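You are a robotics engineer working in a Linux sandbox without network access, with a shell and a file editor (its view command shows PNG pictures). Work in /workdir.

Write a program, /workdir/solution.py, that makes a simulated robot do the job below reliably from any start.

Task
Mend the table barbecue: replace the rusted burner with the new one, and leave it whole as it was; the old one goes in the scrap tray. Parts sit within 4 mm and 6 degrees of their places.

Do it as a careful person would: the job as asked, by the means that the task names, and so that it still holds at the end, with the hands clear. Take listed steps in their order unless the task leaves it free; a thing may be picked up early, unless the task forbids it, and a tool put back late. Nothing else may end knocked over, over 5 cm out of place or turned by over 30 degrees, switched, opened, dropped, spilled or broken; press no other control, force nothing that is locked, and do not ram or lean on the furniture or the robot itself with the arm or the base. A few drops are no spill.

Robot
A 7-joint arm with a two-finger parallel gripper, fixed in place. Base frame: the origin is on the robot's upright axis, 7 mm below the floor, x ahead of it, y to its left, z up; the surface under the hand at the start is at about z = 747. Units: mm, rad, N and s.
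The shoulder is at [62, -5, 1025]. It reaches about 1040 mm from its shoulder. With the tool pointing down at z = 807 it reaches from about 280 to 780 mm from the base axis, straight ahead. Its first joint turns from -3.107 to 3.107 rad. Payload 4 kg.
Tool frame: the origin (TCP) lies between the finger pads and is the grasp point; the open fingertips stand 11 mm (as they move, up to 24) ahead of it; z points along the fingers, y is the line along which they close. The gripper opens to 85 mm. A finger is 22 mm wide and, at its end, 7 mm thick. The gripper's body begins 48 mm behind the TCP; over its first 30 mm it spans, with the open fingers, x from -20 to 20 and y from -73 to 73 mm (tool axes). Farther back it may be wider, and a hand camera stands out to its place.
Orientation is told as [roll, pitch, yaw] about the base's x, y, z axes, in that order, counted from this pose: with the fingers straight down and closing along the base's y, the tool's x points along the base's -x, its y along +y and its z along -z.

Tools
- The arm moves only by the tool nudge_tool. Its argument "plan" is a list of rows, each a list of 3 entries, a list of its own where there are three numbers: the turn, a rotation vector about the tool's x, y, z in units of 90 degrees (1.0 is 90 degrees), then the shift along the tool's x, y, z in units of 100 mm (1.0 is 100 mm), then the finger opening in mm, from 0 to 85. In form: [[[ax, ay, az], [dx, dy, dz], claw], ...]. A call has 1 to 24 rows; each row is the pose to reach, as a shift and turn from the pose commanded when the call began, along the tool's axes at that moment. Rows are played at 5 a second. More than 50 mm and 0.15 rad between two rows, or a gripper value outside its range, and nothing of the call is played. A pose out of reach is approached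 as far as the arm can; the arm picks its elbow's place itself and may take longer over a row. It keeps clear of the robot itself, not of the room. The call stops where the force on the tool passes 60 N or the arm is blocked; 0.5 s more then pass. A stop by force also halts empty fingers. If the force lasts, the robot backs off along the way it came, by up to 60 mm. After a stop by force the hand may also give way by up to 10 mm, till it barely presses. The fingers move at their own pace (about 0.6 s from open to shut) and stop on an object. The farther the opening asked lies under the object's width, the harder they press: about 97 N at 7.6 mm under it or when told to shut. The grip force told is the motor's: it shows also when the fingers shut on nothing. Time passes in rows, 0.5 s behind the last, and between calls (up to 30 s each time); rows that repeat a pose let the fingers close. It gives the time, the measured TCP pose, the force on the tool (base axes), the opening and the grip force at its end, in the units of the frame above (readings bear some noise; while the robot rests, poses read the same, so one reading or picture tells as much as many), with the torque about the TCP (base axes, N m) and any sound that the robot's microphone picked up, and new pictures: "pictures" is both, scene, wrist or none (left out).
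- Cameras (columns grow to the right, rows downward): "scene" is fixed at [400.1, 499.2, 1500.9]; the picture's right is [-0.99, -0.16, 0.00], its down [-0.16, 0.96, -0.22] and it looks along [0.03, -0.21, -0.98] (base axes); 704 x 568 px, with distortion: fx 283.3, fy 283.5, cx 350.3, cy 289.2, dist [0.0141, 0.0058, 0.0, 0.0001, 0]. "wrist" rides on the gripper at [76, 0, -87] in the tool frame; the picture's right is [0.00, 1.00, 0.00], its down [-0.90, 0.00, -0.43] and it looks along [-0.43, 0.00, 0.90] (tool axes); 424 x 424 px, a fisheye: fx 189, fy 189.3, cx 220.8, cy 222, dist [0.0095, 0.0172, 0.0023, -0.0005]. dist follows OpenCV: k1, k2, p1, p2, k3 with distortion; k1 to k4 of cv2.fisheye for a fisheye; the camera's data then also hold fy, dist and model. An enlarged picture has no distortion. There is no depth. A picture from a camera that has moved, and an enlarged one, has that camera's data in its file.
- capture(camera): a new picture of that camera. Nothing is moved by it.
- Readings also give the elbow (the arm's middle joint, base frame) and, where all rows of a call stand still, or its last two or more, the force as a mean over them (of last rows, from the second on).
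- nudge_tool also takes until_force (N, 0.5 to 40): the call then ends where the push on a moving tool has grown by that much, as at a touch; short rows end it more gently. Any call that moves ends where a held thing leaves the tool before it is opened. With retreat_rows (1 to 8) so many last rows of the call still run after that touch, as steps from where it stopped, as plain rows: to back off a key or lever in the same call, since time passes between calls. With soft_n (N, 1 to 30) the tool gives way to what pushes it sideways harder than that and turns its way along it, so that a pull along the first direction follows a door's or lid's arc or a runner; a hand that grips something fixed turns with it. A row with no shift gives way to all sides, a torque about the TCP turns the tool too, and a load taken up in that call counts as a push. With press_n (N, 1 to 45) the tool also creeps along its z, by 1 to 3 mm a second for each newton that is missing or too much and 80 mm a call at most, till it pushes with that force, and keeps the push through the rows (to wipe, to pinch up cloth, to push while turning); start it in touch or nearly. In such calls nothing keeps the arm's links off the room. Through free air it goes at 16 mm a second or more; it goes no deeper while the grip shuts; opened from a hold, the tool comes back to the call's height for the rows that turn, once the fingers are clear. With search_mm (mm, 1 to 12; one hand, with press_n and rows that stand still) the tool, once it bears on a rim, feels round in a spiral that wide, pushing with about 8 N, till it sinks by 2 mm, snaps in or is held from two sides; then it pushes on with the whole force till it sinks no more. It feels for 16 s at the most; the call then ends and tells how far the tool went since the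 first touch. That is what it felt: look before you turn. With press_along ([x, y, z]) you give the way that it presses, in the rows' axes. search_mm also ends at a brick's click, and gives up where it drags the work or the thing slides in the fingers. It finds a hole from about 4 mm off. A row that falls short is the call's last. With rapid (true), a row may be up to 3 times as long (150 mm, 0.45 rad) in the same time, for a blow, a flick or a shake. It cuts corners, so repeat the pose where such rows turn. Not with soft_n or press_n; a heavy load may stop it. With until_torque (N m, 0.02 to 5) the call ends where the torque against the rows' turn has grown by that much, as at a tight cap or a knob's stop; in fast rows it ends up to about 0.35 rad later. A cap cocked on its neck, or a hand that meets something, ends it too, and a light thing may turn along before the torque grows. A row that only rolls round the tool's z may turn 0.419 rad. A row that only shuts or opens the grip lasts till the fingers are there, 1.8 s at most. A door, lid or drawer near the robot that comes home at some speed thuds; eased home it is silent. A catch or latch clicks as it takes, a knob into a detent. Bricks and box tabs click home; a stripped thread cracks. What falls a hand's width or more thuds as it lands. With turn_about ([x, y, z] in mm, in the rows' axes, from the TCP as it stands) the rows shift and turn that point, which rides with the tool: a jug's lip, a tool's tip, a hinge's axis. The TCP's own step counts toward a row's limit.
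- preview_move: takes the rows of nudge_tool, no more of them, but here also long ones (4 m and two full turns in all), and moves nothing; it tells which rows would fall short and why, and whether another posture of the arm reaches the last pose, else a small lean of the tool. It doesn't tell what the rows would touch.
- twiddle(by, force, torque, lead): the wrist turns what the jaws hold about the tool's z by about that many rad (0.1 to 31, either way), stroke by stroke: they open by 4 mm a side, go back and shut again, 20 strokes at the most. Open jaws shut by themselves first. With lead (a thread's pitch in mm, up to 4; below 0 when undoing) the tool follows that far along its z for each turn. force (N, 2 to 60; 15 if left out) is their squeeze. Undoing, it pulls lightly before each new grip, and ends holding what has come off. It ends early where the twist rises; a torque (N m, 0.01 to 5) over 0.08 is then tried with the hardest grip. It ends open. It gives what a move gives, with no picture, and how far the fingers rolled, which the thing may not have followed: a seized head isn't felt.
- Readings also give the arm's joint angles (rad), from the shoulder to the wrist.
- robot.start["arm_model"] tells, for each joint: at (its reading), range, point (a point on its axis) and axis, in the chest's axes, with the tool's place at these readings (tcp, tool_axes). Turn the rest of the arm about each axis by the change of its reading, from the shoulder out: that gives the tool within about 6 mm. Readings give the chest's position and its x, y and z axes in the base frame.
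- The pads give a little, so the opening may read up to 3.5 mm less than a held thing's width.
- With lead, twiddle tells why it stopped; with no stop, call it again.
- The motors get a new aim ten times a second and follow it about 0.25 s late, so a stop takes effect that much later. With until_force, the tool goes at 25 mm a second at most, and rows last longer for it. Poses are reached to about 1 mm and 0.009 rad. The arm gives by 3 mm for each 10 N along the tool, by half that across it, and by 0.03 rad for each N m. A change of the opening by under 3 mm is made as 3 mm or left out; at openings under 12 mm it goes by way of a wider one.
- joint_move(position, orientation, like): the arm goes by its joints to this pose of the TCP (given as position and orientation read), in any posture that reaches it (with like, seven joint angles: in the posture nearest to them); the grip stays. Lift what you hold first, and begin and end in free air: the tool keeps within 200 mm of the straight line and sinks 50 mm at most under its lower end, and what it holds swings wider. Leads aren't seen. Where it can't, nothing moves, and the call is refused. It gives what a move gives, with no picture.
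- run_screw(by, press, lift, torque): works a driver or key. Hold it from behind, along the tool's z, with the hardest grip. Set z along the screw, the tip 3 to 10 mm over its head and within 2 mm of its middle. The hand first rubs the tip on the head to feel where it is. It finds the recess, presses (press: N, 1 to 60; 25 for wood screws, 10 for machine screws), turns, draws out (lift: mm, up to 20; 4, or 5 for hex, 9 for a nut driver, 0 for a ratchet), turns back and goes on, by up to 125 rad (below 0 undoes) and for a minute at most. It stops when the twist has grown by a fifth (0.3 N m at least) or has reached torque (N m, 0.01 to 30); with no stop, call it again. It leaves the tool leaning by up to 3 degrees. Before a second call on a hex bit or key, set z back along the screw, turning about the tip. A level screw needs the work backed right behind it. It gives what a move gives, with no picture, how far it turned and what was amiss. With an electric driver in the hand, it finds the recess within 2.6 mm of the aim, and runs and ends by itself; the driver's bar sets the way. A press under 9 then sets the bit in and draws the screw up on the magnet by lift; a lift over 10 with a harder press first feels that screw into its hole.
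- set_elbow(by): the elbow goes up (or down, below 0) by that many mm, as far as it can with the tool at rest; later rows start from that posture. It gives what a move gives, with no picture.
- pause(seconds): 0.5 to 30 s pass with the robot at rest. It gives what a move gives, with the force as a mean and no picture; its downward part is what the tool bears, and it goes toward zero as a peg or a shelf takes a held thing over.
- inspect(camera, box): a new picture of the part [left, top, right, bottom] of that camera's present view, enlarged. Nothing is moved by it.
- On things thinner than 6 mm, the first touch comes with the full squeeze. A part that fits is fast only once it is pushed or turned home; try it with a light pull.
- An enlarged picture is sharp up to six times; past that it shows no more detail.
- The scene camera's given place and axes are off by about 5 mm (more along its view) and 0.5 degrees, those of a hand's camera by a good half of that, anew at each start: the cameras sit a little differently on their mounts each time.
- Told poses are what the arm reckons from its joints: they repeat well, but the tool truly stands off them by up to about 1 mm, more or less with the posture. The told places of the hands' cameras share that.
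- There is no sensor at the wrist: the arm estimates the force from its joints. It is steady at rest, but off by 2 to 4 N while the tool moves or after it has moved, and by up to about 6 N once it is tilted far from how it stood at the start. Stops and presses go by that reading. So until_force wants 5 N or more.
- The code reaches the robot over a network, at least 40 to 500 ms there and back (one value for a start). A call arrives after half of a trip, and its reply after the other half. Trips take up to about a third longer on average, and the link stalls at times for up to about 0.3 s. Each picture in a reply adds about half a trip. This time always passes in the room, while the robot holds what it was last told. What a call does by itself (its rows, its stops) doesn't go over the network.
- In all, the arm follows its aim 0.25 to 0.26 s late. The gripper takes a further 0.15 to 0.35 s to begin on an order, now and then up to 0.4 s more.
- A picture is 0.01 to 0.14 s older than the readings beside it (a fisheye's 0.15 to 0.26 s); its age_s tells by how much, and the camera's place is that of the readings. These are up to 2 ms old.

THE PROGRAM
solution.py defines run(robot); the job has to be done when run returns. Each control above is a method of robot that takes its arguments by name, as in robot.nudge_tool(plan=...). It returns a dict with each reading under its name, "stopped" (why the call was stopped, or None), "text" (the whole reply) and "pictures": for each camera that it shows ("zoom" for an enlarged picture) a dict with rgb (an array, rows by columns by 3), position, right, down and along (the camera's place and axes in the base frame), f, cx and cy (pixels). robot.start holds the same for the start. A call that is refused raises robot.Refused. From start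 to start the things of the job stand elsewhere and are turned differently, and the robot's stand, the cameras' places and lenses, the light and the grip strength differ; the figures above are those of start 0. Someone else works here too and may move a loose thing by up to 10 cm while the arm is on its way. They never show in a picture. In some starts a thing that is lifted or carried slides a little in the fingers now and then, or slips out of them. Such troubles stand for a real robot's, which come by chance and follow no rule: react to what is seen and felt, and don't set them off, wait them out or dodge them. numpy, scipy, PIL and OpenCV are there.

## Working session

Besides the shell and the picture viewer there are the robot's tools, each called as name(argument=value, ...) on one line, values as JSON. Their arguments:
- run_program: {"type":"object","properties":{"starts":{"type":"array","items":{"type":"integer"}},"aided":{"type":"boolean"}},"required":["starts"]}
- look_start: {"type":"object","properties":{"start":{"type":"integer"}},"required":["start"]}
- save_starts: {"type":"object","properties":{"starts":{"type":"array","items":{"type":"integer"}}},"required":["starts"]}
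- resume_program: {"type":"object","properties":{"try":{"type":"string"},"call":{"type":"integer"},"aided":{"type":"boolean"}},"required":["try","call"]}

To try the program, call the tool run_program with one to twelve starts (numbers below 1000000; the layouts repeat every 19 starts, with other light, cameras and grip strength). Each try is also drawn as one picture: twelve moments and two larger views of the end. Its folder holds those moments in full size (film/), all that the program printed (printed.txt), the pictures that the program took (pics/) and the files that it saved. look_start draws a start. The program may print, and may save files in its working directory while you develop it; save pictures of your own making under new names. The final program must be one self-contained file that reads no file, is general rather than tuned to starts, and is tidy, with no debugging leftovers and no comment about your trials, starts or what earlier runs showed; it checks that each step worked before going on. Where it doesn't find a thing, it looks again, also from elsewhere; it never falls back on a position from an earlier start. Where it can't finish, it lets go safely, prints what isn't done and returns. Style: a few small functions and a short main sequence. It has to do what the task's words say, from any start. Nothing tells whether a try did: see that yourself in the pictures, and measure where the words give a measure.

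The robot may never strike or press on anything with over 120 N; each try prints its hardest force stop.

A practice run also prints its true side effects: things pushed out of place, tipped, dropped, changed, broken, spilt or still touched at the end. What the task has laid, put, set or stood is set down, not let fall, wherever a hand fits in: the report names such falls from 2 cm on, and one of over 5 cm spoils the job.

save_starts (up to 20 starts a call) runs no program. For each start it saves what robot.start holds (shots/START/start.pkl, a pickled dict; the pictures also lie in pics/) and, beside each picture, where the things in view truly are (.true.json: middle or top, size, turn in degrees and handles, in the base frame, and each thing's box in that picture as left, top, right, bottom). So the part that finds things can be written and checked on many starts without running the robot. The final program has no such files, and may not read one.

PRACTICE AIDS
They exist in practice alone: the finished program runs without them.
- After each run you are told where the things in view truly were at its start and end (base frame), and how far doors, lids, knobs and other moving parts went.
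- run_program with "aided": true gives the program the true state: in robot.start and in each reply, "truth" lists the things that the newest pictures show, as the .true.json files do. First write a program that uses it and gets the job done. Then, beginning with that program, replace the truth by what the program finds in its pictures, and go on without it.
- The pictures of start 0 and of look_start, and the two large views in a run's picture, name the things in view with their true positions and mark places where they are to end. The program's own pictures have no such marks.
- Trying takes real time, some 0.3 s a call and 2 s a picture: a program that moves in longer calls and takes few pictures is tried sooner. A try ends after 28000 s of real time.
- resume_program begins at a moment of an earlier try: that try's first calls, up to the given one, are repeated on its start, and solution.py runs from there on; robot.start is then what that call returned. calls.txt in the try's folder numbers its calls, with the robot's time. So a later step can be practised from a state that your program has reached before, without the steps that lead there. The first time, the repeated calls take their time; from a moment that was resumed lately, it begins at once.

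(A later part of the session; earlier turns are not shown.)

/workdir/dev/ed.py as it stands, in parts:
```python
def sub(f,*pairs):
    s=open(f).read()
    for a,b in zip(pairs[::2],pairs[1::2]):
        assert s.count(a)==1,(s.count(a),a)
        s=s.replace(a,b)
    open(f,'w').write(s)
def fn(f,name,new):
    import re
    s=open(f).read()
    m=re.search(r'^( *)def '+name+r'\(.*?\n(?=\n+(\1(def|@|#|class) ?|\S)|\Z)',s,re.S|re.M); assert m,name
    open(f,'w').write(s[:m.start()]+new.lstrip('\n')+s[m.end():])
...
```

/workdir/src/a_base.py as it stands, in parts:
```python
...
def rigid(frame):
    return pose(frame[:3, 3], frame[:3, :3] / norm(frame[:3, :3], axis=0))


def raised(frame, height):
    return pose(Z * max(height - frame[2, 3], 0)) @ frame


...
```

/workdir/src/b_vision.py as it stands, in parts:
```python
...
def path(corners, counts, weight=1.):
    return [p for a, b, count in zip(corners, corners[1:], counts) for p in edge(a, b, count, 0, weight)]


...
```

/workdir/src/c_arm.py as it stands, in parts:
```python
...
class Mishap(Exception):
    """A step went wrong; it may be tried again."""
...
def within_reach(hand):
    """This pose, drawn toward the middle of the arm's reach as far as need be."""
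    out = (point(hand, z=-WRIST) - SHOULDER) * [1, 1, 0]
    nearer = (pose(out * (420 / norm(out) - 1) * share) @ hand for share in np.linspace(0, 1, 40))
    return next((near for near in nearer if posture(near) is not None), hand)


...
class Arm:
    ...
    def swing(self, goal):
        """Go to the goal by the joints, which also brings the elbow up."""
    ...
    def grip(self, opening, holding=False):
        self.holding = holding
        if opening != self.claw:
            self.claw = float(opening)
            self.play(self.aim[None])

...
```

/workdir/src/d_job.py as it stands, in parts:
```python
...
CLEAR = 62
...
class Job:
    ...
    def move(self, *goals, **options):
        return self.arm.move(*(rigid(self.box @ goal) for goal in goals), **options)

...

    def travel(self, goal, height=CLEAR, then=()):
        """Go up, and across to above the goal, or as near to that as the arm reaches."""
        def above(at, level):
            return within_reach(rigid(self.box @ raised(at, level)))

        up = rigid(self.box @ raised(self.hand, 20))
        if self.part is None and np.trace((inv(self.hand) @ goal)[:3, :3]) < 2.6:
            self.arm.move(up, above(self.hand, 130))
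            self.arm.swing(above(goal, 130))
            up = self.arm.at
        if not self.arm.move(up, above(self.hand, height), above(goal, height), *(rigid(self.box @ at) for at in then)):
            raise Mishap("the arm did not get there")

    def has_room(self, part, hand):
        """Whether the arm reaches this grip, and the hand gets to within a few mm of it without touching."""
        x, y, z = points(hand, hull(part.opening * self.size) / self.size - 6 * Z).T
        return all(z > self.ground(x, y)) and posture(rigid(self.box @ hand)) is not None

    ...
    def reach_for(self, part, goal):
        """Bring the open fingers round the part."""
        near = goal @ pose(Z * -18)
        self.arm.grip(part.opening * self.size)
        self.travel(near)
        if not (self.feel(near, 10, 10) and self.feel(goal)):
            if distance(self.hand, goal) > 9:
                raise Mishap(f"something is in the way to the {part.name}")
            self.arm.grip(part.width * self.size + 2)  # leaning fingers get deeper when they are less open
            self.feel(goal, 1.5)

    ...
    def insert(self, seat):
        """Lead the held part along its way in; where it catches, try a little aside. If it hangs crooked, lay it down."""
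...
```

```bash
cd /workdir && cat src/d_job.py | tail -n +331
```

```text
            raise Mishap(f"there is no room to grip the {part.name}")
        _, goal, grip = plan
        self.take(part, at, grip)
        if over_bay(at, self.middle) and part is not PIN:
            self.lift_out()
        if shift:
            self.lay(goal)
            raise Mishap(f"the {part.name} needs a new grip")
        return goal

    def insert(self, seat):
        """Lead the held part along its way in; where it catches, try a little aside. If it hangs crooked, lay it down."""
        part = self.part
        stages = [pose(offset) @ seat for offset in part.route]
        way = -np.array(part.route[-1]) / norm(part.route[-1])
        self.carry(stages[0])
        self.feel(stages[0] @ inv(self.held), 8, 8)
        at = self.check_hold()
        for aside, along in NUDGES:
            if abs(self.held[2, 1]) > .16:
                break
            nudge = pose(aside * X + along * np.cross(X, way))
            passed = max(1, sum(stage[2, 3] > at[2, 3] - 3 for stage in stages))
            self.move(nudge @ stages[passed - 1] @ inv(self.held), step=6)
            all(self.feel(nudge @ stage @ inv(self.held), 3, 7) for stage in stages[passed:] + [seat])
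            at = self.check_hold()
            if misfit(part, at, seat) < 3.5:
                self.feel(seat @ inv(self.held))
                return
        if part is not NEW:  # a burner that is let go in the bay rolls level on its tab
            self.lift_out()
            self.lay(self.spares(part)[0])
        raise Mishap(f"the {part.name} does not go in")

    def pin_height(self):
        """How far the held pin is above its seat."""
        return (self.hand @ self.held)[2, 3] - PIN.seat[2]

    def probe(self, seat, x, y, height):
        """Lower the held pin from this offset to its seat until it touches; give its height then."""
        above = pose((x, y, height)) @ seat @ inv(self.held)
        self.move(raised(self.hand, above[2, 3]), above, step=5, until_force=10)
        self.feel(pose(Z * -22) @ above, 1.5, 5)
        return self.pin_height()

    def find_holes(self, seat):
        """Probe for the hole in the burner's tab, then, with the tab in tow, for the one in the shelf under it."""
        self.carry(seat)
        self.feel(pose(Z * 30) @ seat @ inv(self.held), 8, 8)
        self.look()
        tab = self.probe(seat, 8, 0, 30)
        centre = point(self.where[NEW] - self.seats(NEW)[0], y=104.65)[:2] * .7
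        for hover, floor in (tab + 4, tab - 2), (tab - 2.2, tab - 4.3):
            if self.pin_height() > floor and all(self.probe(seat, x, y, hover) > floor for x, y in centre + PROBINGS):
                return False
            centre = point(self.hand @ self.held - seat)[:2] - centre
        return True

    def work_pin(self, force):
        """Wiggle the held pin in or out as far as it goes; give its height then."""
        for _ in range(10):
            before = self.pin_height()
            self.arm.wiggle(point(self.arm.at @ pose(point(self.held) * self.size)), force)
            if self.pin_height() > (before - .4 if force > 0 else 19):
                break
        return self.pin_height()

    # steps

    def survey(self):
        """Find the barbecue, the camera's true place on the hand, and the bay that has flakes of rust in it."""
        scene = View(self.robot.capture(camera="scene")["pictures"]["scene"])
        box, _ = locate(FIREBOX, [scene], pose((400, 0, 872)), [400, 750, 0, 0, 0, np.pi / 2, .08], 40000, 12)
        self.box = rigid(box @ HALF_TURN if point(inv(box), *SHOULDER)[1] > 0 else box)
        self.arm.grip(85)
        self.arm.swing(within_reach(self.box @ pose((0, -8, 175), UPRIGHT)))
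        view = self.picture()
        self.white = view.sample(View(view.picture).rgb, points(self.box, PATCH * [130, 90, 0]))
        views = [View(view.picture, self.white, opening=85, hand=view.hand)]
        self.box, score = locate(RIM, views, self.box, [50, 50, 20, 0, 0, .2, .1], 20000)
        if score < .18:
            self.arm.swing(pose((450, -np.sign(self.box[1, 3]) * 250, 1100), facing(0)))
            raise Mishap("the barbecue is not to be seen")
        for hand in SURVEY:
            self.arm.move(within_reach(rigid(self.box @ hand)))
            views.append(self.picture())
        views = self.calibrate(views)
        self.middle = max(-BAY, BAY, key=lambda x: sum(
            view.sample(view.layers(rusty, 1), points(self.box, PATCH * [60, 100, 0] + [x, 0, -40]))[0] for view in views))
        self.where = {part: self.seats(part)[0] for part in (GRATE, TENT, OLD, PIN)}
        self.where[NEW] = pose((260, 0, TABLE + NEW.rest))
        return True

    def calibrate(self, views):
        def remounted():
            return [View(view.picture, self.white, self.mount, 85, view.hand) for view in views]

        self.mount = find_mount([View(view.picture, self.white, hand=view.hand) for view in views])
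        self.box, _ = locate(RIM, remounted(), self.box, [15, 15, 20, 0, 0, .05, .08], 4000)
        self.box, _ = fit_rim(remounted(), self.box, [10, 10, 10, .05, .05])
        self.arm.grip(17 * self.size)
        reach = tips(17 * self.size) / self.size
        self.feel(pose((BAY, 0, reach + 3), UPRIGHT), 8, 8)
        if self.feel(pose((BAY, 0, reach - 20), UPRIGHT), 1.5):
            raise Mishap("the grate is not where it showed")
        self.box = self.box @ pose(Z * (self.hand[2, 3] - reach + 8.9))
        self.box, turned = fit_rim(remounted(), self.box, [10, 10, 0, .05, .05], .004)
        self.mount = self.mount @ turned
        return remounted()

    def take_off(self, part):
        return self.lay(self.pick(part, self.find(part), self.spares(part)))

    def park_pin(self):
        self.carry(PIN_TURN)
        return self.lay(self.spares(PIN)[0])

    def draw_pin(self):
        if self.press_pin() is not None:
            return self.pull_pin()
        at = self.find(PIN)
        return not over_bay(at, self.middle) or self.lay(self.pick(PIN, at, self.spares(PIN)))

    def pull_pin(self):
        plan = self.choose(PIN, self.seats(PIN), [PIN_TURN], self.grips(PIN)[:1])
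        if not plan:
            raise Mishap("the pin is out of reach")
        self.take(PIN, plan[0], plan[2])
        if self.work_pin(-12) < 19:
            raise Mishap("the pin does not come out")
        return self.park_pin()

    def scrap(self):
        bed = self.find_tray() @ pose(Z * (4 + OLD.rest))
        at = self.find(OLD)
        if all(abs(points(inv(self.tray) @ at, np.outer([-119, 117], Y))).max(0) < (56, 146, 30)):
            return True
        self.lay(self.pick(OLD, at, sorted([bed, bed @ HALF_TURN], key=lambda goal: misfit(OLD, at, goal))))
        return False

    def fit(self, part):
        at, seat = self.find(part), self.seats(part)[0]
        error = point(at - seat) * [1, 1, 0]
        if misfit(part, pose(-error) @ at, seat) > 6 or norm(error) > 7:
            self.insert(self.pick(part, at, [seat], exact=True))
        elif norm(error) > 2.2:
            self.take(part, pose(error) @ seat, self.grips(part)[0])
            self.feel(pose(Z * .5 - error) @ self.hand, 1)
        else:
            return True
        self.release()
        return False

    def fit_pin(self):
        height = self.press_pin()
        if height is None:
            self.insert_pin()
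        elif height > 2.5:
            self.pull_pin()
        return height is not None and height <= 2.5

    def insert_pin(self):
        at = self.find(PIN)
        seat = self.pick(PIN, at, self.seats(PIN), exact=True)
        if distance(at, PIN_PLACE) < 120:
            self.skim(PIN_TURN @ inv(self.held))
        if not self.find_holes(seat) or self.work_pin(16) > 9:
            self.work_pin(-12)
            self.park_pin()
            self.attempt(self.fit, NEW)
            raise Mishap("the pin does not go into its hole")
        self.release()

    def press_pin(self):
        """Press straight on the pin, harder while it stays up. Give its height above its seat, or None if it isn't there."""
        head = point(self.seats(PIN)[0], y=13)
        if norm((point(self.where[PIN]) - head)[:2]) > 25:
            return None
        top = pose(head + (0, -4, tips(0) / self.size), UPRIGHT)
        self.arm.grip(0)
        self.travel(top)
        self.feel(pose(Z * 16) @ top, 10, 8)
        for force in 12, 26, 40:
            self.feel(pose(Z * (-3 - force)) @ top, 2, force)
            height = self.hand[2, 3] - top[2, 3]
            if height < 2:
                break
        return height if height > -4 else None

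    def check_box(self):
        """Find the barbecue anew, in case it has been shoved."""
        shift, _ = locate(RIM, [self.look_from(0, -20, 150)], np.eye(4), [40, 40, 0, 0, 0, .2], 8000)
        self.box = self.box @ shift

    def attempt(self, step, *arguments):
        """Repeat a step until it is done; give None, or what went wrong last."""
        trouble = "it does not sit as it should"
        for count in range(1, 13):
            try:
                if count % 4 == 0 and self.where:
                    self.check_box()
                if step(*arguments):
                    return None
            except (Mishap, self.robot.Refused) as mishap:
                trouble = str(mishap)
                self.recover()
        return trouble


def run(robot):
    job = Job(robot)
    steps = [("find the barbecue", job.survey),
             ("take off the grate", job.take_off, GRATE),
             ("take out the flame tent", job.take_off, TENT),
             ("draw the pin", job.draw_pin),
             ("put the rusted burner in the scrap tray", job.scrap),
             ("fit the new burner", job.fit, NEW),
             ("pin the burner", job.fit_pin),
             ("put the flame tent back", job.fit, TENT),
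             ("put the grate back", job.fit, GRATE)]
    for done, (_, *step) in enumerate(steps):
        trouble = job.attempt(*step)
        if trouble:
            print(f"Stopped, as {trouble}. Not done: " + "; ".join(name for name, *_ in steps[done:]))
            break
    job.arm.move(pose(Z * 80) @ job.arm.at, step=10, until_force=15)
```

```bash
cd /workdir && cat src/a_base.py src/b_vision.py
```

```text
"""Replace the rusted burner of the table barbecue, and put the barbecue together again.

Every part is found by fitting its outline to pictures of the hand's camera. A pose is a 4 x 4
matrix that includes the part's scale. Model sizes are in mm at scale 1, in the barbecue's frame:
origin in the middle of the rim, x to the right, y to the back, z up. Parts lie along their y.
"""
from collections import namedtuple
from itertools import product

import cv2
import numpy as np
from numpy.linalg import inv, norm
from scipy.optimize import least_squares
from scipy.spatial.transform import Rotation

X, Y, Z = np.eye(3)
RANDOM = np.random.default_rng(0)


# ---------------------------------------------------------------- geometry

def turn(vector):
    return Rotation.from_rotvec(vector).as_matrix()


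def wrap(angle):
    return (angle + np.pi) % (2 * np.pi) - np.pi


def ramp(value, zero, one):
    return np.clip((value - zero) / (one - zero), 0, 1)


def pose(place=(0, 0, 0), axes=np.eye(3)):
    matrix = np.eye(4)
    matrix[:3, :3], matrix[:3, 3] = axes, place
    return matrix


def rigid(frame):
    return pose(frame[:3, 3], frame[:3, :3] / norm(frame[:3, :3], axis=0))


def raised(frame, height):
    return pose(Z * max(height - frame[2, 3], 0)) @ frame


def distance(a, b):
    return norm(a[:3, 3] - b[:3, 3])


def point(frame, x=0., y=0., z=0.):
    return (frame @ [x, y, z, 1])[:3]


def points(frame, places):
    return places @ frame[:3, :3].T + frame[:3, 3]


def offsets(rows):
    """Poses from rows of shift (3), turn (3), growth and stretch along y."""
    poses = np.tile(np.eye(4), (len(rows), 1, 1))
    poses[:, :3, :3] = turn(rows[:, 3:6]) * np.exp(rows[:, 6, None, None] + rows[:, 7, None, None] * Y)
    poses[:, :3, 3] = rows[:, :3]
    return poses


# ---------------------------------------------------------------- pictures

class View:
    """One picture with its camera. What the hand covers counts as unseen."""

    def __init__(self, picture, white=None, mount=np.eye(4), opening=None, hand=None):
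        self.picture, self.opening, self.hand = picture, opening, hand
        axes = np.column_stack([picture[k] for k in ("right", "down", "along")])
        self.frame = pose(picture["position"], axes) @ mount
        self.rgb = np.float32(picture["rgb"])
        if white is not None:
            self.rgb *= np.float32(np.mean(white) / white)
        self.cache = {}

    def pixels(self, x, y, z):
        """Column and row of points given in the camera's axes."""
        lens = self.picture
        k = [np.float32(k) for k in lens.get("dist", (0, 0))]
        off = np.hypot(x, y) + 1e-6
        bend = np.arctan2(off, z)
        if lens.get("model") != "fisheye":
            bend = np.tan(np.minimum(bend, 1.2))
        gain = bend * (1 + bend ** 2 * (k[0] + k[1] * bend ** 2)) / off
        return (np.float32(lens["cx"] + lens["f"] * gain * x),
                np.float32(lens["cy"] + lens.get("fy", lens["f"]) * gain * y))

    def project(self, points):
        return self.pixels(*((points - point(self.frame)) @ self.frame[:3, :3]).T)

    def sample(self, image, places):
        columns, rows = np.int32(self.project(places)).clip(0, min(image.shape[:2]) - 1)
        return image[rows, columns].mean(0)

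    def mask(self):
        rows, columns = np.indices(self.rgb.shape[:2])
        if self.opening is None:
            return np.ones(rows.shape)
        aside = abs(columns - self.picture["cx"])
        fingers = (rows > 234 + self.opening / 7 + ramp(aside - self.opening * .7, 25, 150) * 90)
        between = (aside < self.opening * .66) & (rows < 328)
        return (np.hypot(rows - 212, columns - 212) < 206) & (between | ~fingers)

    def layers(self, likeness, blur):
        """Per pixel: how well it fits a part's colour, its lightness, its warmth, and whether it is seen."""
        if (likeness, blur) not in self.cache:
            red, green, blue = np.moveaxis(np.log(cv2.GaussianBlur(self.rgb, (0, 0), .6) + 6), 2, 0)
            light = (red + green + blue) / 3
            stack = np.float32(np.dstack([likeness(light, red - green, green - blue), light, red - blue]))
            self.cache[likeness, blur] = np.float32(np.dstack([cv2.GaussianBlur(stack, (0, 0), blur), self.mask()]))
        return self.cache[likeness, blur]


def anything(light, red, yellow):
    return np.ones_like(light)


def grey(light, red, yellow):
    return ramp(abs(red + yellow - .05), .38, .15)


def reddish(light, red, yellow):
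    return (np.exp(red) - 1 - (1 - np.exp(-yellow)) * 1.1) * np.exp(light - (red - yellow) / 3 - 4.2) * 3


def rusty(light, red, yellow):
    return ramp(red, .22, .45)


def blue(light, red, yellow):
    return ramp(red + yellow, 0, -.35)


def golden(light, red, yellow):
    return np.maximum(yellow - red, 0) * np.exp(light - 4.6) * 2


def striped(light, red, yellow):
    detail = abs(light - cv2.GaussianBlur(light, (0, 0), 3))
    return ramp(cv2.GaussianBlur(detail, (0, 0), 4), .11, .2)


def by_colour(inner, outer):
    return inner[..., 0] - outer[..., 0]


def by_step(inner, outer):
    return np.tanh(inner[..., 0] - outer[..., 0])


def by_ridge(inner, outer):
    return np.tanh(np.minimum(inner[..., 0], 1.5) - abs(outer[..., 0]))


def by_lightness(inner, outer):
    return np.tanh((inner[..., 1] - outer[..., 1]) * 1.5) * inner[..., 0]


def by_shine(inner, outer):
    step = inner - outer
    return np.tanh(np.maximum(step[..., 1] * 1.5, step[..., 1] * .3) + step[..., 0]) * inner[..., 0]


def by_change(inner, outer):
    step = inner - outer
    return np.tanh(np.hypot(step[..., 1] * 2, step[..., 2] * 3)) * inner[..., 0]


# ---------------------------------------------------------------- outlines

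class Shape:
    """Outlines, each as (probes, likeness, contrast), and the offsets at which they look much the same.

    A probe is place (3), direction (3), radius and weight.
    """

    def __init__(self, coarse, *outlines, twins=(np.eye(4),)):
        self.coarse, self.twins = coarse, np.array(twins)
        self.outlines = [(np.float32(probes), likeness, contrast) for probes, likeness, contrast in outlines]
        self.probes = np.vstack([probes for probes, _, _ in self.outlines])


def edge(start, end, count, radius=0., weight=1.):
    """Probes along an edge that has the part on its left, or along one side of a rod."""
    start, end = np.array(start, float), np.array(end, float)
    return [[*(start + (end - start) * (i + .5) / count), *((end - start) / norm(end - start)), radius, weight]
            for i in range(count)]


def rod(start, end, count, radius, weight=1.):
    return edge(start, end, count, radius, weight) + edge(end, start, count, radius, weight)


def path(corners, counts, weight=1.):
    return [p for a, b, count in zip(corners, corners[1:], counts) for p in edge(a, b, count, 0, weight)]


def rectangle(x, y, z, across, along):
    return path([(x, -y, z), (x, y, z), (-x, y, z), (-x, -y, z), (x, -y, z)], [along, across] * 2)


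def band(probes, radius):
    return [[*p[:3], *np.multiply(p[3:6], side), radius, p[7]] for side in (1, -1) for p in probes]


HALF_TURN = pose(axes=turn(Z * np.pi))
PAD_EDGES = [p for a, b in ((43.4, 49.1), (-49.1, -43.4)) for p in edge((11, a, 6), (11, a, -26.5), 10)
             + edge((11, b, -26.5), (11, b, 6), 10) + edge((11, a, -26.5), (11, b, -26.5), 4)]
BARS = ([p for x in np.linspace(-83.5, 83.5, 8) for p in rod((x, -130, 0), (x, 130, 0), 8, 2.5)]
        + [p for y in (-91, 91) for p in rod((-83.5, y, -4.5), (83.5, y, -4.5), 7, 2.3, 2)])
EAVES = edge((28.4, -102, 11), (28.4, 102, 11), 24) + edge((-28.4, 102, 11), (-28.4, -102, 11), 24)
GABLES = (path([(18, 121.5, 15), (0, 121.5, 22), (-18, 121.5, 15)], [7, 7])
          + path([(-18, -121.5, 15), (0, -121.5, 22), (18, -121.5, 15)], [7, 7]))
SMOOTH = ([p for x in (-17, -9, 9, 17) for p in edge((x, -110, 17), (x, 110, 17), 10, 0, -.7)]
          + [p for y in range(-108, 109, 12) for p in edge((-20, y, 18), (20, y, 18), 2, 0, -.7)])
TUBE = rod((0, -117, 0), (0, 62, 0), 18, 9.2) + edge((-6, -119, 0), (6, -119, 0), 3)
TAB = path([(8, 64, 2), (13.05, 76, 2), (13.05, 117.1, 2), (-13.05, 117.1, 2), (-13.05, 76, 2), (-8, 64, 2)],
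           [4, 6, 6, 6, 4])
NECK = path([(-7.5, 64, 2), (-3, 70, 3), (3, 70, 3), (7.5, 64, 2)], [2, 3, 2])
HOLES = (band([[0, 104.65, 2, np.cos(a), np.sin(a), 0, 0, -2] for a in np.arange(4) * np.pi / 4], 3.25)
         + band([[x, y, 8, 1, 0, 0, 0, -.5] for x in (-5.2, 5.2) for y in np.linspace(-52.3, 53.2, 16)], 1.2))
HEAD = rod((0, -12, 0), (0, 12, 0), 5, 7) + edge((-5, -13, 0), (5, -13, 0), 3) + edge((5, 13, 0), (-5, 13, 0), 3)
SHANK = rod((0, -30, 0), (0, -16, 0), 4, 2.3)

PADS = Shape(2.5, (PAD_EDGES, anything, by_lightness))
FIREBOX = Shape(30, (rectangle(179, 134, 0, 8, 6), striped, by_colour))
RIM = Shape(5, (band(rectangle(180.75, 135.4, 0, 44, 34), 1.5), reddish, by_ridge))
GRID = Shape(5, (BARS, grey, by_lightness), twins=[pose(X * 23.86 * k) for k in (-2, -1, 1, 2)])
ROOF = Shape(6, (EAVES + SMOOTH, grey, by_change), (GABLES, grey, by_shine))
RUST = Shape(8, (TUBE + TAB, rusty, by_colour))
STEEL = Shape(7, (TUBE, grey, by_colour), (TAB + NECK, grey, by_shine), (HOLES, anything, by_lightness),
              twins=[pose(Y * 7 * k) for k in (-2, -1, 1, 2)] + [HALF_TURN])
PEG = Shape(6, (HEAD, golden, by_step), (SHANK, grey, by_shine), twins=[HALF_TURN])
BOWL = Shape(14, (rectangle(56, 146, 35, 8, 16), blue, by_colour))


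def probes_seen(probes, view, poses):
    """For each pose, the probes' places in the camera's axes, and the way out of the part across the line of sight."""
    placed = np.float32(inv(view.frame) @ poses)
    x, y, z = places = np.moveaxis(placed[:, :3, :3] @ probes[:, :3].T + placed[:, :3, 3:], 1, 0)
    a, b, c = np.moveaxis(placed[:, :3, :3] @ probes[:, 3:6].T, 1, 0)
    out = np.array([y * c - z * b, z * a - x * c, x * b - y * a])
    return places, out * norm(placed[:, :3, :1], axis=1) / (norm(out, axis=0) + 1e-6)


def rate(shape, view, poses, reach):
    """How well the shape at each pose fits the picture, probing that far to either side of its outlines."""
    total = 0
    for probes, likeness, contrast in shape.outlines:
        places, out = probes_seen(probes, view, poses)
        radius, weight = probes[:, 6], probes[:, 7]
        layers = view.layers(likeness, round(.4 + reach * .2, 1))
        inner, outer = (cv2.remap(layers, *view.pixels(*(places + out * np.float32(d))), cv2.INTER_LINEAR)
                        for d in (np.where(radius > 0, np.maximum(radius - reach, 0), -reach), radius + reach))
        total += (contrast(inner, outer) * np.minimum(inner[..., 3], outer[..., 3])) @ weight
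    return total / abs(shape.probes[:, 7]).sum()


def unit_steps(shape, views, at, spread, reach):
    """Offsets within the spread, each of which moves the outline in the pictures by about that reach."""
    nudged = at @ offsets(np.vstack([np.zeros(8), np.diag(spread) / 100]))
    moves = np.hstack([((places[:, 1:] - places[:, :1]) * out[:, :1]).sum(0) * 100 / reach
                       for places, out in (probes_seen(shape.probes, view, nudged) for view in views)])
    return np.linalg.cholesky(inv(moves @ moves.T / moves.shape[1] + 4 * np.eye(8))).T * spread


def polish(score, best, steps):
    """Climb to the top of the score by sampling ever closer around the best samples."""
    cover = np.eye(8)
    for _ in range(12):
        samples = RANDOM.multivariate_normal(np.zeros(8), cover, 150)
        elite = samples[np.argsort(-score(best @ offsets(samples @ steps)))[:25]]
        cover = .4 * cover + .6 * elite.T @ elite / len(elite)
        best = best @ offsets(elite.mean(0, keepdims=True) @ steps)[0]
    return best


def locate(shape, views, guess, spread, tries=1500, fine=1.4, penalty=lambda poses: 0):
    """The best pose within about that spread (shift, turn, growth, stretch) of the guess, and its score."""
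    spread = np.r_[spread, np.zeros(8 - len(spread))]

    def score(poses, reach=fine):
        sideways, lengthways, _, height = (inv(guess) @ poses)[:, 2].T
        doubt = norm(np.c_[height, lengthways, sideways] / (spread[2:5] + .01), axis=1) ** 2
        return np.concatenate([np.mean([rate(shape, view, some, reach) for view in views], 0) - penalty(some)
                               for some in np.array_split(poses, len(poses) // 2000 + 1)]) - .025 * doubt

    poses = guess @ offsets(RANDOM.uniform(-1, 1, (tries, 8)) * spread * RANDOM.choice([.1, .3, 1, 1], (tries, 8)))
    poses = poses[np.argsort(-score(poses, shape.coarse))[:int(tries ** .5 / 4) + 8]]
    for reach in np.geomspace(shape.coarse, fine, 5)[[0, 0, 1, 1, 2, 3, 3, 4, 4, 4]]:
        draws = RANDOM.standard_t(2, (60, 8)) * (RANDOM.random((60, 8)) < .5) * np.linspace(0, 1.5, 60)[:, None]
        near = np.array([at @ offsets(draws.clip(-6, 6) @ unit_steps(shape, views, at, spread, reach)) for at in poses])
        near[:, 1:1 + len(shape.twins)] = poses[:, None] @ shape.twins
        scores = score(near.reshape(-1, 4, 4), reach).reshape(-1, 60)
        keep = np.argsort(-scores.max(1))[:max(10, len(poses) * 9 // 10)]
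        poses = near[keep, scores.argmax(1)[keep]]
    poses = np.array([polish(score, at, unit_steps(shape, views, at, spread, fine * .7)) for at in [guess, *poses[:2]]])
    return poses[score(poses).argmax()], score(poses).max()


def rim_marks(view, box, reach):
    """Points of the rim, where the middle of its red band shows near each, and the way across the band."""
    places, ways = RIM.probes[:len(RIM.probes) // 2, :3], RIM.probes[:len(RIM.probes) // 2, 3:6]
    at = np.array(view.project(points(box, places)))
    along = np.array(view.project(points(box, places + ways))) - at
    along /= norm(along, axis=0)
    across = np.array([-along[1], along[0]])
    steps = np.arange(-reach, reach + .1, .25)
    lines = at[..., None] + across[..., None] * steps
    cuts = np.mean([cv2.remap(view.layers(reddish, .6), *np.float32(lines + along[..., None] * i), cv2.INTER_CUBIC)
                    for i in range(-2, 3)], 0)
    red, top = cuts[..., 0], cuts[..., 0].max(1)
    inside = (np.cross(ways, Z) * (point(inv(box) @ view.frame) - places)).sum(1) < 0
    good = inside & (cuts[..., 3].min(1) > .95) & (top > .4) & (red[:, [0, -1]].max(1) < .35 * top)
    weights = np.maximum(red - .6 * top[:, None], 1e-9)
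    return places[good], (at + across * (weights @ steps) / weights.sum(1))[:, good], across[:, good]


def fit_rim(views, box, doubt, tilt=1e-6):
    """The barbecue's pose, and the camera's turn about the fingers, that fit the rim in all views."""
    doubt = np.r_[np.maximum(doubt, 1e-6), [tilt] * 3]
    pivot = pose((0, 18, 98))

    def changed(x):
        box_row, turn_row = np.insert((x * doubt)[:5], [3, 3, 5], 0), (x * doubt)[5:]
        return box @ offsets(box_row[None])[0], pivot @ pose(axes=turn(turn_row)) @ inv(pivot)

    def as_seen(view, x):
        moved, turned = changed(x)
        return view.frame @ inv(view.frame @ turned) @ moved

    def misses(x):
        return np.concatenate([x * .5] + [((view.project(points(as_seen(view, x), places)) - at) * across).sum(0)
                                          for view, (places, at, across) in zip(views, marks)])

    x = np.zeros(8)
    for reach in 7, 5:
        marks = [rim_marks(view, as_seen(view, x), reach) for view in views]
        x = least_squares(lambda y: misses(y - 9), x + 9, loss="soft_l1", f_scale=.4, diff_step=.002).x - 9
    return changed(x)


def find_mount(views):
    """The camera's shift from its told place, from where the open fingers show."""
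    riding = [View(view.picture, mount=inv(view.frame) @ inv(view.hand) @ view.frame) for view in views]
    fingers, _ = locate(PADS, riding, np.eye(4), [10, 10, 12], 3000, .8)
    return pose(-point(fingers) @ riding[0].frame[:3, :3])
```

```bash
cd /workdir && cat dev/build.py dev/wrap.py dev/ed.py dev/exp.py dev/lg.sh dev/pz.py; ls runs | tail -30
```

```text
import sys,pickle,numpy as np
s=''.join(open(f'/workdir/src/{f}.py').read() for f in ('a_base','b_vision','c_arm','d_job'))
if len(sys.argv)>1:
    GT=[(G@np.diag([1.0017]*3+[1])).round(5).tolist() for G in pickle.load(open('/workdir/dev/gt.pkl','rb')).values()]
    s+=open('/workdir/dev/wrap.py').read().replace('__GT__',repr(GT))
if len(sys.argv)>2: s+=open('/workdir/dev/inject.py').read().replace('__LEN__',sys.argv[2]).replace('__PARTS__',repr(sys.argv[3]))
open('/workdir/solution.py','w').write(s); compile(s,'s','exec'); print(len(s.split('\n')),'lines')


# ======== dev wrapper
import pickle, time, traceback
np.set_printoptions(linewidth=200, suppress=True, precision=1)
_GT = __GT__
_LOG = open('log.txt', 'w'); _REC = []; _S = dict(job=None, truth=None, G=None, step='')
def say(*a, both=False):
    t = _S['job'].arm.reply['t'] if _S['job'] else 0
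    print(f'{t:6.1f}', *a, file=_LOG, flush=True)
    if both: print(f'{t:.0f}', *a)
def six(A):
    A = rigid(A); return np.r_[A[:3, 3], np.degrees(Rotation.from_matrix(A[:3, :3]).as_rotvec())].round(1)
_NAMES = {id(v): k for k, v in list(globals().items()) if isinstance(v, Shape)}
_TRUE = {'GRID': ('wire grate', (0, 0, -4.2)), 'ROOF': ('flame tent', (0, 0, 11)), 'RUST': ('rusted burner', (0, 0, 0)), 'STEEL': ('burner', (0, 0, 0)),
         'PEG': ('burner pin', (0, -9, 0)), 'KNOB': ('burner pin', (0, -9, 0)), 'BOWL': ('scrap tray', (0, 0, 17.5))}
def _truth(name):
    G = _S['G']; out = []
    for t in _S['truth'] or []:
        if t['name'] == name and G is not None:
            c = point(inv(G), *t['centre'])
            if norm(c - [-90, -9 * (name == 'burner'), {'wire grate': -15.6, 'flame tent': -35}.get(name, -68)]) > 6 and not (name == 'burner pin' and norm(c - [-90, 96, -63]) < 6):
                out.append((c, round(float(np.degrees(wrap(np.radians(t['yaw']) - np.arctan2(G[1, 0], G[0, 0])))), 1), t['tilt']))
    return out
_locate = locate
def locate(shape, views, guess, spread, tries=1500, fine=1.4, penalty=lambda poses: 0):
    t0 = time.process_time(); at, q = _locate(shape, views, guess, spread, tries, fine, penalty); n = _NAMES[id(shape)]; x = ''
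    if n in _TRUE:
        ts = _truth(_TRUE[n][0]); c = point(at, *_TRUE[n][1])
        if ts: t = min(ts, key=lambda t: norm(t[0] - c)); x = f'ERR {(c - t[0]).round(1)} true yaw {t[1]} tilt {t[2]}'
    _REC.append(dict(kind='locate', shape=n, views=[getattr(v, 'index', None) for v in views], frames=[v.frame for v in views], guess=guess, spread=spread, at=at, score=q, step=_S['step'], true=_truth(_TRUE[n][0]) if n in _TRUE else None))
    say('   ', n, [getattr(v, 'index', None) for v in views], tries, f'{q:.2f}', six(at), x, f'{time.process_time() - t0:.1f}s')
    return at, q
_picture = Job.picture
def picture(self):
    r = self.robot.capture(camera='wrist'); c = r['pictures']['wrist']; _S['truth'] = r.get('truth')
    v = View(c, self.white, self.mount, self.arm.reply['opening'], self.arm.at); v.index = sum(x['kind'] == 'pic' for x in _REC)
    _REC.append(dict(kind='pic', tag=_S['step'], truth=r.get('truth'), hand=self.arm.at, opening=v.opening, white=self.white, mount=self.mount, box=self.box, G=_S['G'], held=self.held if self.part else None, cam={k: c[k] for k in c if k != 'rgb'}, png=cv2.imencode('.png', c['rgb'])[1]))
    return v
Job.picture = picture
def _traced(cls, name, show):
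    f = getattr(cls, name)
    def g(self, *a, **k):
        try: r = f(self, *a, **k)
        except Mishap:
            if name == 'play': show(self, None, *a, **k)
            raise
        show(self, r, *a, **k); return r
    setattr(cls, name, g)
def _play(self, r, way=None, **k):
    j = _S['job']; l = self.reply; R = rigid(j.box)[:3, :3]; st = l['stopped'] or ''
    extra = [x for x in l['text'].split('\n') if x.split(':')[0] not in ('t', 'position', 'orientation', 'contact_force', 'moment', 'opening', 'grip_force', 'joint angles', 'elbow', 'chest position', 'chest axes', 'mean force', "joints allow a turn about the tool's z of") and 'changed by as much' not in x and x.strip()]
    say('  >', six(j.hand @ inv(pose(axes=UPRIGHT))), 'F', (R.T @ l['contact_force']).round(0), 'M', (R.T @ l['moment']).round(1), 'o', l['opening'], 'STOP' if st else '', *[f'{a}={b}' for a, b in k.items() if a in ('until_force', 'press_n')], ' '.join(extra)[:150],
        ('SHORT ' + str(l['joint angles'])) if way is not None and not st and distance(way[-1], self.at) > 4 and 'press_n' not in k else '')
    if st and 'changed by as much' not in st: say('STOP', st[:60], both='left the tool' not in st)
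_traced(Arm, 'play', _play)
_traced(Arm, 'swing', lambda s, r, g: (_play(s, r), say('  swing', np.round(s.reply['joint angles'], 2).tolist(), 'like', posture(g).round(2).tolist())))
def _cal(j, r, views):
    if _S['G'] is not None: say('CAL', six(inv(_S['G']) @ j.box), f"{100 * (j.size / norm(_S['G'][:3, 0]) - 1):.2f}%", 'mount', six(j.mount))
_traced(Job, 'calibrate', _cal)
_traced(Job, 'release', lambda j, r: say('released'))
_attempt = Job.attempt
def attempt(self, step, *a):
    _S['job'] = self; _S['step'] = name = step.__name__ + (' ' + a[0].name if a else ''); n = [0]
    if self.robot.start.get('truth') and _S['G'] is None:
        c = np.mean([t['centre'] for t in self.robot.start['truth'] if t['name'] == 'wire grate'], 0); _S['G'] = min((np.array(g) for g in _GT), key=lambda g: norm(g[:2, 3] - c[:2]))
        say('gt off', (point(inv(_S['G']), *c) - [0, 0, -15.6]).round(1))
    def traced(*a):
        n[0] += 1; say('STEP', name, n[0])
        try: return step(*a)
        except Mishap as m: say('MISHAP', name, ':', m, both=str(m) != 'dropped' and _S.get('last') != str(m)); _S['last'] = str(m); raise
    r = _attempt(self, traced, *a)
    if n[0] > (2 if name.startswith(('fit ', 'scrap')) else 1): say(name, 'x', n[0], both=True)
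    return r
Job.attempt = attempt
_run = run
def run(robot):
    try:
        _run(robot)
        j = _S['job']
        if _S['G'] is not None:
            j.arm.move(within_reach(rigid(j.box @ pose((160, -30, 170), UPRIGHT)))); j.picture()
            say('END', *[f"{n.split()[-1]}{t[0].round(0).astype(int)}{t[1]:.0f}/{t[2]}" for n in ('wire grate', 'flame tent', 'burner', 'burner pin', 'rusted burner', 'scrap tray') for t in _truth(n)], both=True)
    finally: pickle.dump(_REC, open('rec.pkl', 'wb'))
def sub(f,*pairs):
    s=open(f).read()
    for a,b in zip(pairs[::2],pairs[1::2]):
        assert s.count(a)==1,(s.count(a),a)
        s=s.replace(a,b)
    open(f,'w').write(s)
def fn(f,name,new):
    import re
    s=open(f).read()
    m=re.search(r'^( *)def '+name+r'\(.*?\n(?=\n+(\1(def|@|#|class) ?|\S)|\Z)',s,re.S|re.M); assert m,name
    open(f,'w').write(s[:m.start()]+new.lstrip('\n')+s[m.end():])
A,B,C,D=[f'/workdir/src/{f}.py' for f in ('a_base','b_vision','c_arm','d_job')]
# exp.py RUN PIC PART body.py : dev build whose run() restores the job at that picture and runs the body
import sys,pickle,numpy as np,subprocess,textwrap
run,pic,part,body=sys.argv[1:5]
subprocess.run(['python3','/workdir/dev/build.py','dev'])
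R=pickle.load(open(f'/workdir/runs/{run}/rec.pkl','rb')); r=[x for x in R if x['kind']=='pic'][int(pic)]
L=lambda a: 'None' if a is None else f'np.array({np.round(a,6).tolist()})'
where={}; n=-1
for x in R:
    n+=x['kind']=='pic'
    if n>int(pic): break
    if x['kind']=='locate': where[x['shape']]=x['at']
s=f'''
def show(j, tag=''):
    j.picture()
    say(tag, six(inv(_S['G']) @ j.arm.at @ inv(pose(axes=UPRIGHT))), *[f"{{n.split()[-1]}}{{t[0].round(1)}}{{t[1]:.0f}}/{{t[2]}}" for n in SHOW for t in _truth(n)], both=True)
SHOW = ['burner', 'burner pin']
def _run(robot):
    j = job = _S['job'] = Job(robot); _S['G'] = {L(r['G'])}; j.box, j.white, j.mount = {L(r['box'])}, {L(r['white'])}, {L(r['mount'])}
    j.where = {{p: j.seats(p)[0] for p in (GRATE, TENT, OLD, NEW, PIN)}}; j.tray = {L(where.get('BOWL'))} if {'BOWL' in where} else j.tray
    j.part, j.held = {part}, {L(r['held'])}
    j.arm.claw = j.part.width * j.size - 9 if j.part else float(min(85, robot.start['opening'])); j.arm.holding = bool(j.part)
'''+textwrap.indent(open(body).read(),'    ')
open('/workdir/solution.py','a').write(s)
#!/bin/bash
# lg.sh RUN t0 t1 [pattern to keep]
awk -v a=$2 -v b=$3 '$1+0>=a && $1+0<=b' /workdir/runs/$1/log.txt | grep -E "${4:-.}" | sed -E 's/ +/ /g; s/\[ /[/g; s/ \]/]/g; s/\.( |\])/\1/g; s/-0( |\])/0\1/g; s/until_force=/u/; s/true yaw/y/' | cut -c1-${5:-170}
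import re,sys,glob
for f in sorted(glob.glob('/workdir/runs/*/log.txt')):
    r=f.split('/')[-2]
    if int(r[:3])<int(sys.argv[1]): continue
    on=False; out=[]
    for l in open(f):
        if 'STEP' in l: on='_pin' in l
        m=re.match(r'\s*\S+\s+> \[([^\]]*)\]',l)
        if on and m:
            v=[float(x) for x in m.group(1).split()]
            k='w' if 'press_n=16' in l else 'u' if 'press_n=12' in l else 'W' if 'press_n' in l else 'P' if re.search(r'o -?0\.\d STOP',l) else 't' if 'force=5' in l and v[0]>60 else None
            h=re.search(r'heard: (\w+)',l)
            if k or h: out.append(f"{v[2]:.0f}{k or ''}"+(':'+h.group(1) if h else ''))
    print(r,*out)
037_start74
038_start76
038_start77
038_start78
038_start79
038_start80
038_start81
038_start82
038_start83
038_start84
038_start85
039_start86
039_start87
039_start88
039_start89
039_start90
039_start91
039_start92
039_start93
039_start94
040_start100
040_start87
040_start89
040_start95
040_start96
040_start97
040_start98
040_start99
041_start87
042_start87
```

```bash
cd /workdir/dev && cat > /tmp/e1.py <<'EOF'
import sys; sys.path.insert(0,'/workdir/dev')
from ed import *
fn(D,'travel','''
    def travel(self, goal, height=CLEAR, then=()):
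        """Go up, and across to above the goal, or as near to that as the arm reaches."""
        def above(at, level):
            return within_reach(rigid(self.box @ raised(at, level)))

        def go(*goals):
            if not self.arm.move(*goals):
                raise Mishap("the arm did not get there")

        up = rigid(self.box @ raised(self.hand, 20))
        if self.part is None and np.trace((inv(self.hand) @ goal)[:3, :3]) < 2.6:
            go(up, above(self.hand, 130))
            self.arm.swing(above(goal, 130))
            up = self.arm.at
        go(up, above(self.hand, height), above(goal, height), *(rigid(self.box @ at) for at in then))
''')
sub(D,'''        self.arm.grip(part.opening * self.size)
        self.travel(near)
''','''        self.travel(near)
        self.arm.grip(part.opening * self.size)
''','''        self.arm.grip(0)
        self.travel(top)
''','''        self.travel(top)
        self.arm.grip(0)
''')
EOF
python3 /tmp/e1.py; cd ..; sed -n '/def travel/,/def has_room/p' src/d_job.py; dev/lg.sh 040_start87 100 200 '>|STEP|MISHAP' 200 | head -60; sed -n 60,85p runs/040_start87/calls.txt | cut -c1-200
```

```text
    def travel(self, goal, height=CLEAR, then=()):
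        """Go up, and across to above the goal, or as near to that as the arm reaches."""
        def above(at, level):
            return within_reach(rigid(self.box @ raised(at, level)))

        def go(*goals):
            if not self.arm.move(*goals):
                raise Mishap("the arm did not get there")

        up = rigid(self.box @ raised(self.hand, 20))
        if self.part is None and np.trace((inv(self.hand) @ goal)[:3, :3]) < 2.6:
            go(up, above(self.hand, 130))
            self.arm.swing(above(goal, 130))
            up = self.arm.at
        go(up, above(self.hand, height), above(goal, height), *(rigid(self.box @ at) for at in then))

    def has_room(self, part, hand):
 103.2 > [-93.5 -3 51.1 -0.1 0.1 32] F [-1 -2 7] M [0 -0.4 -0.1] o 0.0 SHORT [1.073, 0.796, -0.204, 1.108, 0.152, 1.255, -0.021]
 104.6 > [-72.8 5.7 55.9 -0.6 0 28.9] F [1 1 0] M [-0.1 -0.1 0] o 0.0 STOP stopped in row 5: the held thing left the tool; the commanded pose is now the measured one 
 104.6 MISHAP draw_pin : the arm did not get there
 106.3 STEP draw_pin 2
 108.8 > [90.3 92 62 0 0.1 0.1] F [1 -1 -1] M [0.1 0 -0.1] o 0.0 
 111.8 > [89.3 91.8 0 0 0 0.3] F [-1 0 2] M [-0.1 -0.3 0] o 0.0 u8 
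 115.3 > [89.4 92.9 -15.6 0.1 0 -0.2] F [-1 -1 1] M [0 -0.3 0.2] o 0.0 STOP u12 
 116.8 > [90.4 92.1 -15.8 0.1 0 -0.2] F [-1 0 1] M [-0.1 -0.2 0.1] o 22.8 
 118.4 > [90.1 92.1 130.5 0.2 0 -0.2] F [-1 -1 1] M [0.1 -0.3 0] o 22.8 
 123.8 > [90 63.4 130.3 45 0 -0.1] F [-2 0 0] M [-0.2 -0.4 -0.1] o 22.8 
 125.7 > [89.5 63.6 62 45 0.1 -0.1] F [-2 -1 1] M [-0.2 -0.4 -0.3] o 22.8 
 129.7 > [90.1 63.2 -26.2 45 0.1 -0.1] F [-1 -1 0] M [-0.1 -0.4 -0.1] o 22.8 u10 
 131.5 > [90 76.1 -38.1 45 0.1 -0.1] F [-4 -1 1] M [-0.1 -0.7 -0.4] o 22.8 u6 
 132.8 > [90.1 76.1 -38.3 45 0.1 -0.1] F [-4 -1 1] M [-0.1 -0.7 -0.4] o 13.2 
 135.6 > [88 76 -13.6 45.3 1.6 3.6] F [-3 -1 1] M [-0.1 -0.3 -0.2] o 4.0 STOP press_n=12 stopped in row 11: the held thing left the tool; the commanded pose is now the measured one 
 135.6 MISHAP draw_pin : the part slipped out
 138.7 > [91.6 76.2 -16 45.1 1.4 3.3] F [-3 0 0] M [-0.2 -0.5 -0.2] o 22.8 SHORT [0.309, 0.93, -0.937, 2.023, 2.21, 0.819, -1.981]
 138.7 STEP draw_pin 3
 140.0 > [91.6 76.1 -15.8 45.1 1.4 3.4] F [-3 -1 2] M [-0.4 -0.5 -0.2] o 0.0 
 140.8 > [90.9 76.3 20.4 45.1 1.4 3.4] F [-2 0 -1] M [-0.2 -0.5 -0.3] o 0.0 STOP stopped in row 2: the held thing left the tool; the commanded pose is now the measured one 
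 147.7 > [90 92.2 130.2 -0.1 0 -0.2] F [1 0 0] M [-0.1 0.2 -0.1] o 0.0 
 149.6 > [90 92.2 62.7 0 0.1 0.3] F [-1 -1 0] M [0.1 -0.3 0] o 0.0 
 152.1 > [89.1 91.6 23.1 0 0 0.3] F [1 -1 2] M [0.2 -0.1 0.3] o 0.0 STOP u8 
 154.0 > [89 91.9 23.1 0.4 0 0.4] F [1 -2 2] M [0.1 -0.1 0.2] o 0.0 STOP u12 
 156.8 > [88.9 92 23 0.5 -0.2 -0.1] F [0 -1 3] M [-0.1 -0.4 0] o 0.0 STOP u26 
 160.7 > [89.5 91.2 23.1 -0.2 0 -0.2] F [0 -4 4] M [0 -0.1 0] o 0.0 STOP u40 
 164.0 > [89.6 91.3 22.9 0 0 -0.2] F [-1 -1 -1] M [0 -0.3 -0.1] o 26.8 
 166.2 > [90 91.6 129.2 0 0.1 -0.1] F [0 -1 0] M [0 -0.2 0] o 23.2 
 171.7 > [89.8 63.5 130.3 45 0.2 -0.1] F [-2 -1 0] M [-0.1 -0.4 -0.2] o 23.2 
 173.7 > [90.2 63.1 61.5 45.1 -0.1 0] F [-3 0 1] M [-0.4 -0.6 -0.3] o 23.2 
 176.2 > [89.9 63 30.2 45.1 0 0.1] F [-3 -3 3] M [-0.2 -0.5 -0.3] o 23.2 STOP u10 
 176.2 MISHAP draw_pin : something is in the way to the pin
 179.6 > [90.3 63.5 130.4 45 -0.1 0] F [-2 -1 0] M [-0.3 -0.3 -0.2] o 23.2 
 185.1 > [0.2 -20.4 150.2 0 -0.4 -0.1] F [-2 -1 0] M [0.2 -0.3 0] o 23.2 
 186.9 > [-0.2 -19.3 150.1 0 0.3 0.3] F [-2 -1 1] M [0.1 -0.4 -0.1] o 23.2 
 188.6 > [-0.1 -19.2 150 0 0.3 0.3] F [-2 -1 1] M [0.1 -0.4 -0.1] o 84.8 
 188.6 STEP draw_pin 4
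 191.0 > [-80 -58.9 150 0 0.3 13.3] F [-2 -2 1] M [0.2 -0.4 -0.1] o 0.0 
 193.6 > [90.3 91.8 61.2 -0.3 0.4 -0.1] F [-3 -2 0] M [0.2 -0.4 0] o 0.0 
 196.6 > [89.9 91.1 -0.5 -0.2 0.2 -0.1] F [0 -2 0] M [0.1 -0.1 0] o 0.0 u8 
60 106.3 s pause
61 108.8 s nudge_tool
62 111.8 s nudge_tool
63 115.3 s nudge_tool
64 116.8 s nudge_tool
65 118.4 s nudge_tool
66 123.8 s joint_move
67 125.7 s nudge_tool
68 129.7 s nudge_tool
69 131.5 s nudge_tool
70 132.8 s nudge_tool
71 135.6 s nudge_tool
72 137.3 s pause
73 138.7 s nudge_tool
74 140.0 s nudge_tool
75 140.8 s nudge_tool
76 147.7 s joint_move
77 149.6 s nudge_tool
78 152.1 s nudge_tool
79 154.0 s nudge_tool
80 156.8 s nudge_tool
81 160.7 s nudge_tool
82 164.0 s nudge_tool
83 166.2 s nudge_tool
84 171.7 s joint_move
85 173.7 s nudge_tool
```

```bash
cd /workdir; cat /tmp/body.py; cat runs/042_start87/printed.txt | head -40; cat runs/041_start87/printed.txt | head -40; python3 dev/pz.py 38
```

```text
j.held = inv(j.hand) @ j.seats(PIN)[0]
SHOW[:] = ['burner pin']
def st(t): show(j, f"{t} {j.arm.claw:.1f} {j.arm.reply['contact_force']} g{j.arm.reply['grip_force']} o{j.arm.reply['opening']} {j.arm.reply['text'].split('heard')[1:]}")
st('start')
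j.arm.note(robot.pause(seconds=1)); st('pause')
j.arm.grip(0, True); st('shut')
j.arm.note(robot.pause(seconds=1)); st('pause')
try:
  for k in range(8):
    pivot = point(j.arm.at @ pose(point(j.held) * j.size))
    twists = [pose(pivot, turn(Z * angle)) @ pose(-pivot) for angle in [.13, 0, -.13, 0]]
    j.arm.play(twists @ j.arm.aim, press_n=12, press_along=(j.arm.aim[2, :3]).tolist())
    st('w')
    if j.pin_height() > 30: break
except Mishap as m: print(m)
133 start 4.2 [-3.7, 2.4, 0.6] g16.4 o13.2 [] [ 89.6  77.  -38.1  45.    0.2   0. ] pin[ 89.5  97.9 -62.9]1/0
135 pause 4.2 [-3.9, 2.3, 0.7] g16.6 o13.2 [] [ 89.6  77.  -38.1  45.    0.2   0. ] pin[ 89.5  97.9 -62.9]1/0
136 shut 0.0 [-3.8, 2.3, 0.7] g16.0 o13.2 [] [ 89.6  77.  -38.1  45.    0.2   0. ] pin[ 89.5  97.9 -62.9]1/0
138 pause 0.0 [-3.9, 2.3, 0.7] g16.6 o13.2 [] [ 89.6  77.  -38.1  45.    0.2   0. ] pin[ 89.5  97.9 -62.9]1/0
140 w 0.0 [-1.7, 1.8, -6.9] g17.6 o13.2 [] [ 89.6  76.7 -29.1  44.7  -0.1   0.1] pin[ 90.3  97.2 -60.8]10/0
the part slipped out
145 END grate[-89   1  -3]-0/0 tent[-92  -4  15]32/0 burner[ 284   77 -120]-13/0 pin[ 90  98 -60]11/1 burner[ 90  -8 -68]-0/0 tray[ 423   33 -109]-4/0
133 start [ 89.6  77.  -38.1  45.    0.2   0. ] pin[ 89.5  97.9 -62.9]1/0 burner[ 89.7  -8.3 -68.2]-0/0 barbecue[  0.5  -6.  -64. ]-0/0
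134 [-3.1, 1.3, -8.8] 16.7 13.2 [] [ 89.6  76.9 -29.   44.8  -0.2   0.1] pin[ 89.5  97.9 -60.8]10/1 burner[ 89.7  -8.3 -68.2]-0/0 barbecue[  0.5  -6.  -64. ]-0/0
Traceback (most recent call last):
  File "solution.py", line 1134, in run
    _run(robot)
    ~~~~^^^^^^^
  File "solution.py", line 1156, in _run
    j.arm.play(twists @ j.arm.aim, press_n=12, press_along=(j.arm.aim[2, :3]).tolist())
    ~~~~~~~~~~^^^^^^^^^^^^^^^^^^^^^^^^^^^^^^^^^^^^^^^^^^^^^^^^^^^^^^^^^^^^^^^^^^^^^^^^^
  File "solution.py", line 1099, in g
    try: r = f(self, *a, **k)
             ~^^^^^^^^^^^^^^^
  File "solution.py", line 458, in play
    raise Mishap("the part slipped out")
<run_path>.Mishap: the part slipped out
038_start76 49u:pop -18t -24t -37w:snap -38w -39w -39w -40w -40w -15P
038_start77 24u:pop -20t -37t:snap -38w -38w -17P
038_start78 49u:pop -19t -19t -19t -19t -19t -31t -38w:snap -38w -15P
038_start79 41u:pop -21t -33t -39w:snap -39w -17P
038_start80 47u:pop -19t -27t -41w:snap -41w -16P
038_start81 4u:pop -16t -17t -17t -16t -17t -17t -16t -17t -16t -17t -17t -17t -17t -17t -17t -17t -17t -16t -17t -17t -17t -17t -17t -17t -17t -17t -17t -17t -17t -17t -17t -17t -17t -17t -20t -20t -20t -20t -20t -20t -20t -20t -20t -20t -20t -29t -38w:snap -40w -42w -42w -17P
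038_start82 39u:pop -22t -26t -40w:snap -40w -18P
038_start83 43u:pop -20t -32t -42w:snap -42w -17P
038_start84 42u:pop 85:thud -20t -26t -36w -38w -43w:snap -43w -17P
038_start85 36u:pop -20t -20t -32t -44w:snap -44w -18P
039_start86 25u:pop -19t -24t -37w:snap -37w -17P
039_start87 -16u
039_start88 39u:pop -20t -26t -40w:snap -40w -41w -42w -42w -17P
039_start89 35u:pop -18t -18t -18t -21t -22t -23t -32w -33w -10P 49u -19t -24t -33w -34w -10P 48u -20t -24t -25t -34w -39w:snap -39w -15P
039_start90 30u:pop -22t -34t -40w:snap -40w -18P
039_start91 41u:pop -20t -26t -38w:snap -38w -17P
039_start92 43u:pop -19t -27t -38w:snap -38w -17P
039_start93 23u:pop -21t -29t -39w:snap -40w -17P
039_start94 46u:pop -19t -22t -22t -23t -22t -22t -22t -22t -22t -22t -31t -38w:snap -38w -16P
040_start100 56P -17P 29u:pop -20t -28t -40w:snap -41w -42w -42w -17P
040_start87 56P -16P -14u 20P 23P 23P 23P 23P -16P -15u 20P 29P 30P 30P 30P 29P 29P 29P 29P 29P 29P 29P 29P -16P 47u:pop
040_start89 -15P 27u:pop -18t -23t -32w -33w -10P -10P -10P 48u -21t -25t -35w -35w -10P -10P -9P 49u -19t -24t -33w -34w -38w:snap -38w -15P
040_start95 57P -15P 14u:pop -20t -24t -38w:snap -38w -15P
040_start96 -17P 26u:pop -16t -29t -42w:snap -42w -17P
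040_start97 -15P 48u:pop -21t -33t -40w:snap -40w -41w -41w -15P
040_start98 55P -17P 23u:pop -20t -29t -38w -42w -43w -43w -13P -17P:snap
040_start99 54P -16P 46u:pop -20t -22t -22t -22t -31t -38w:snap -39w -16P
041_start87
042_start87
```

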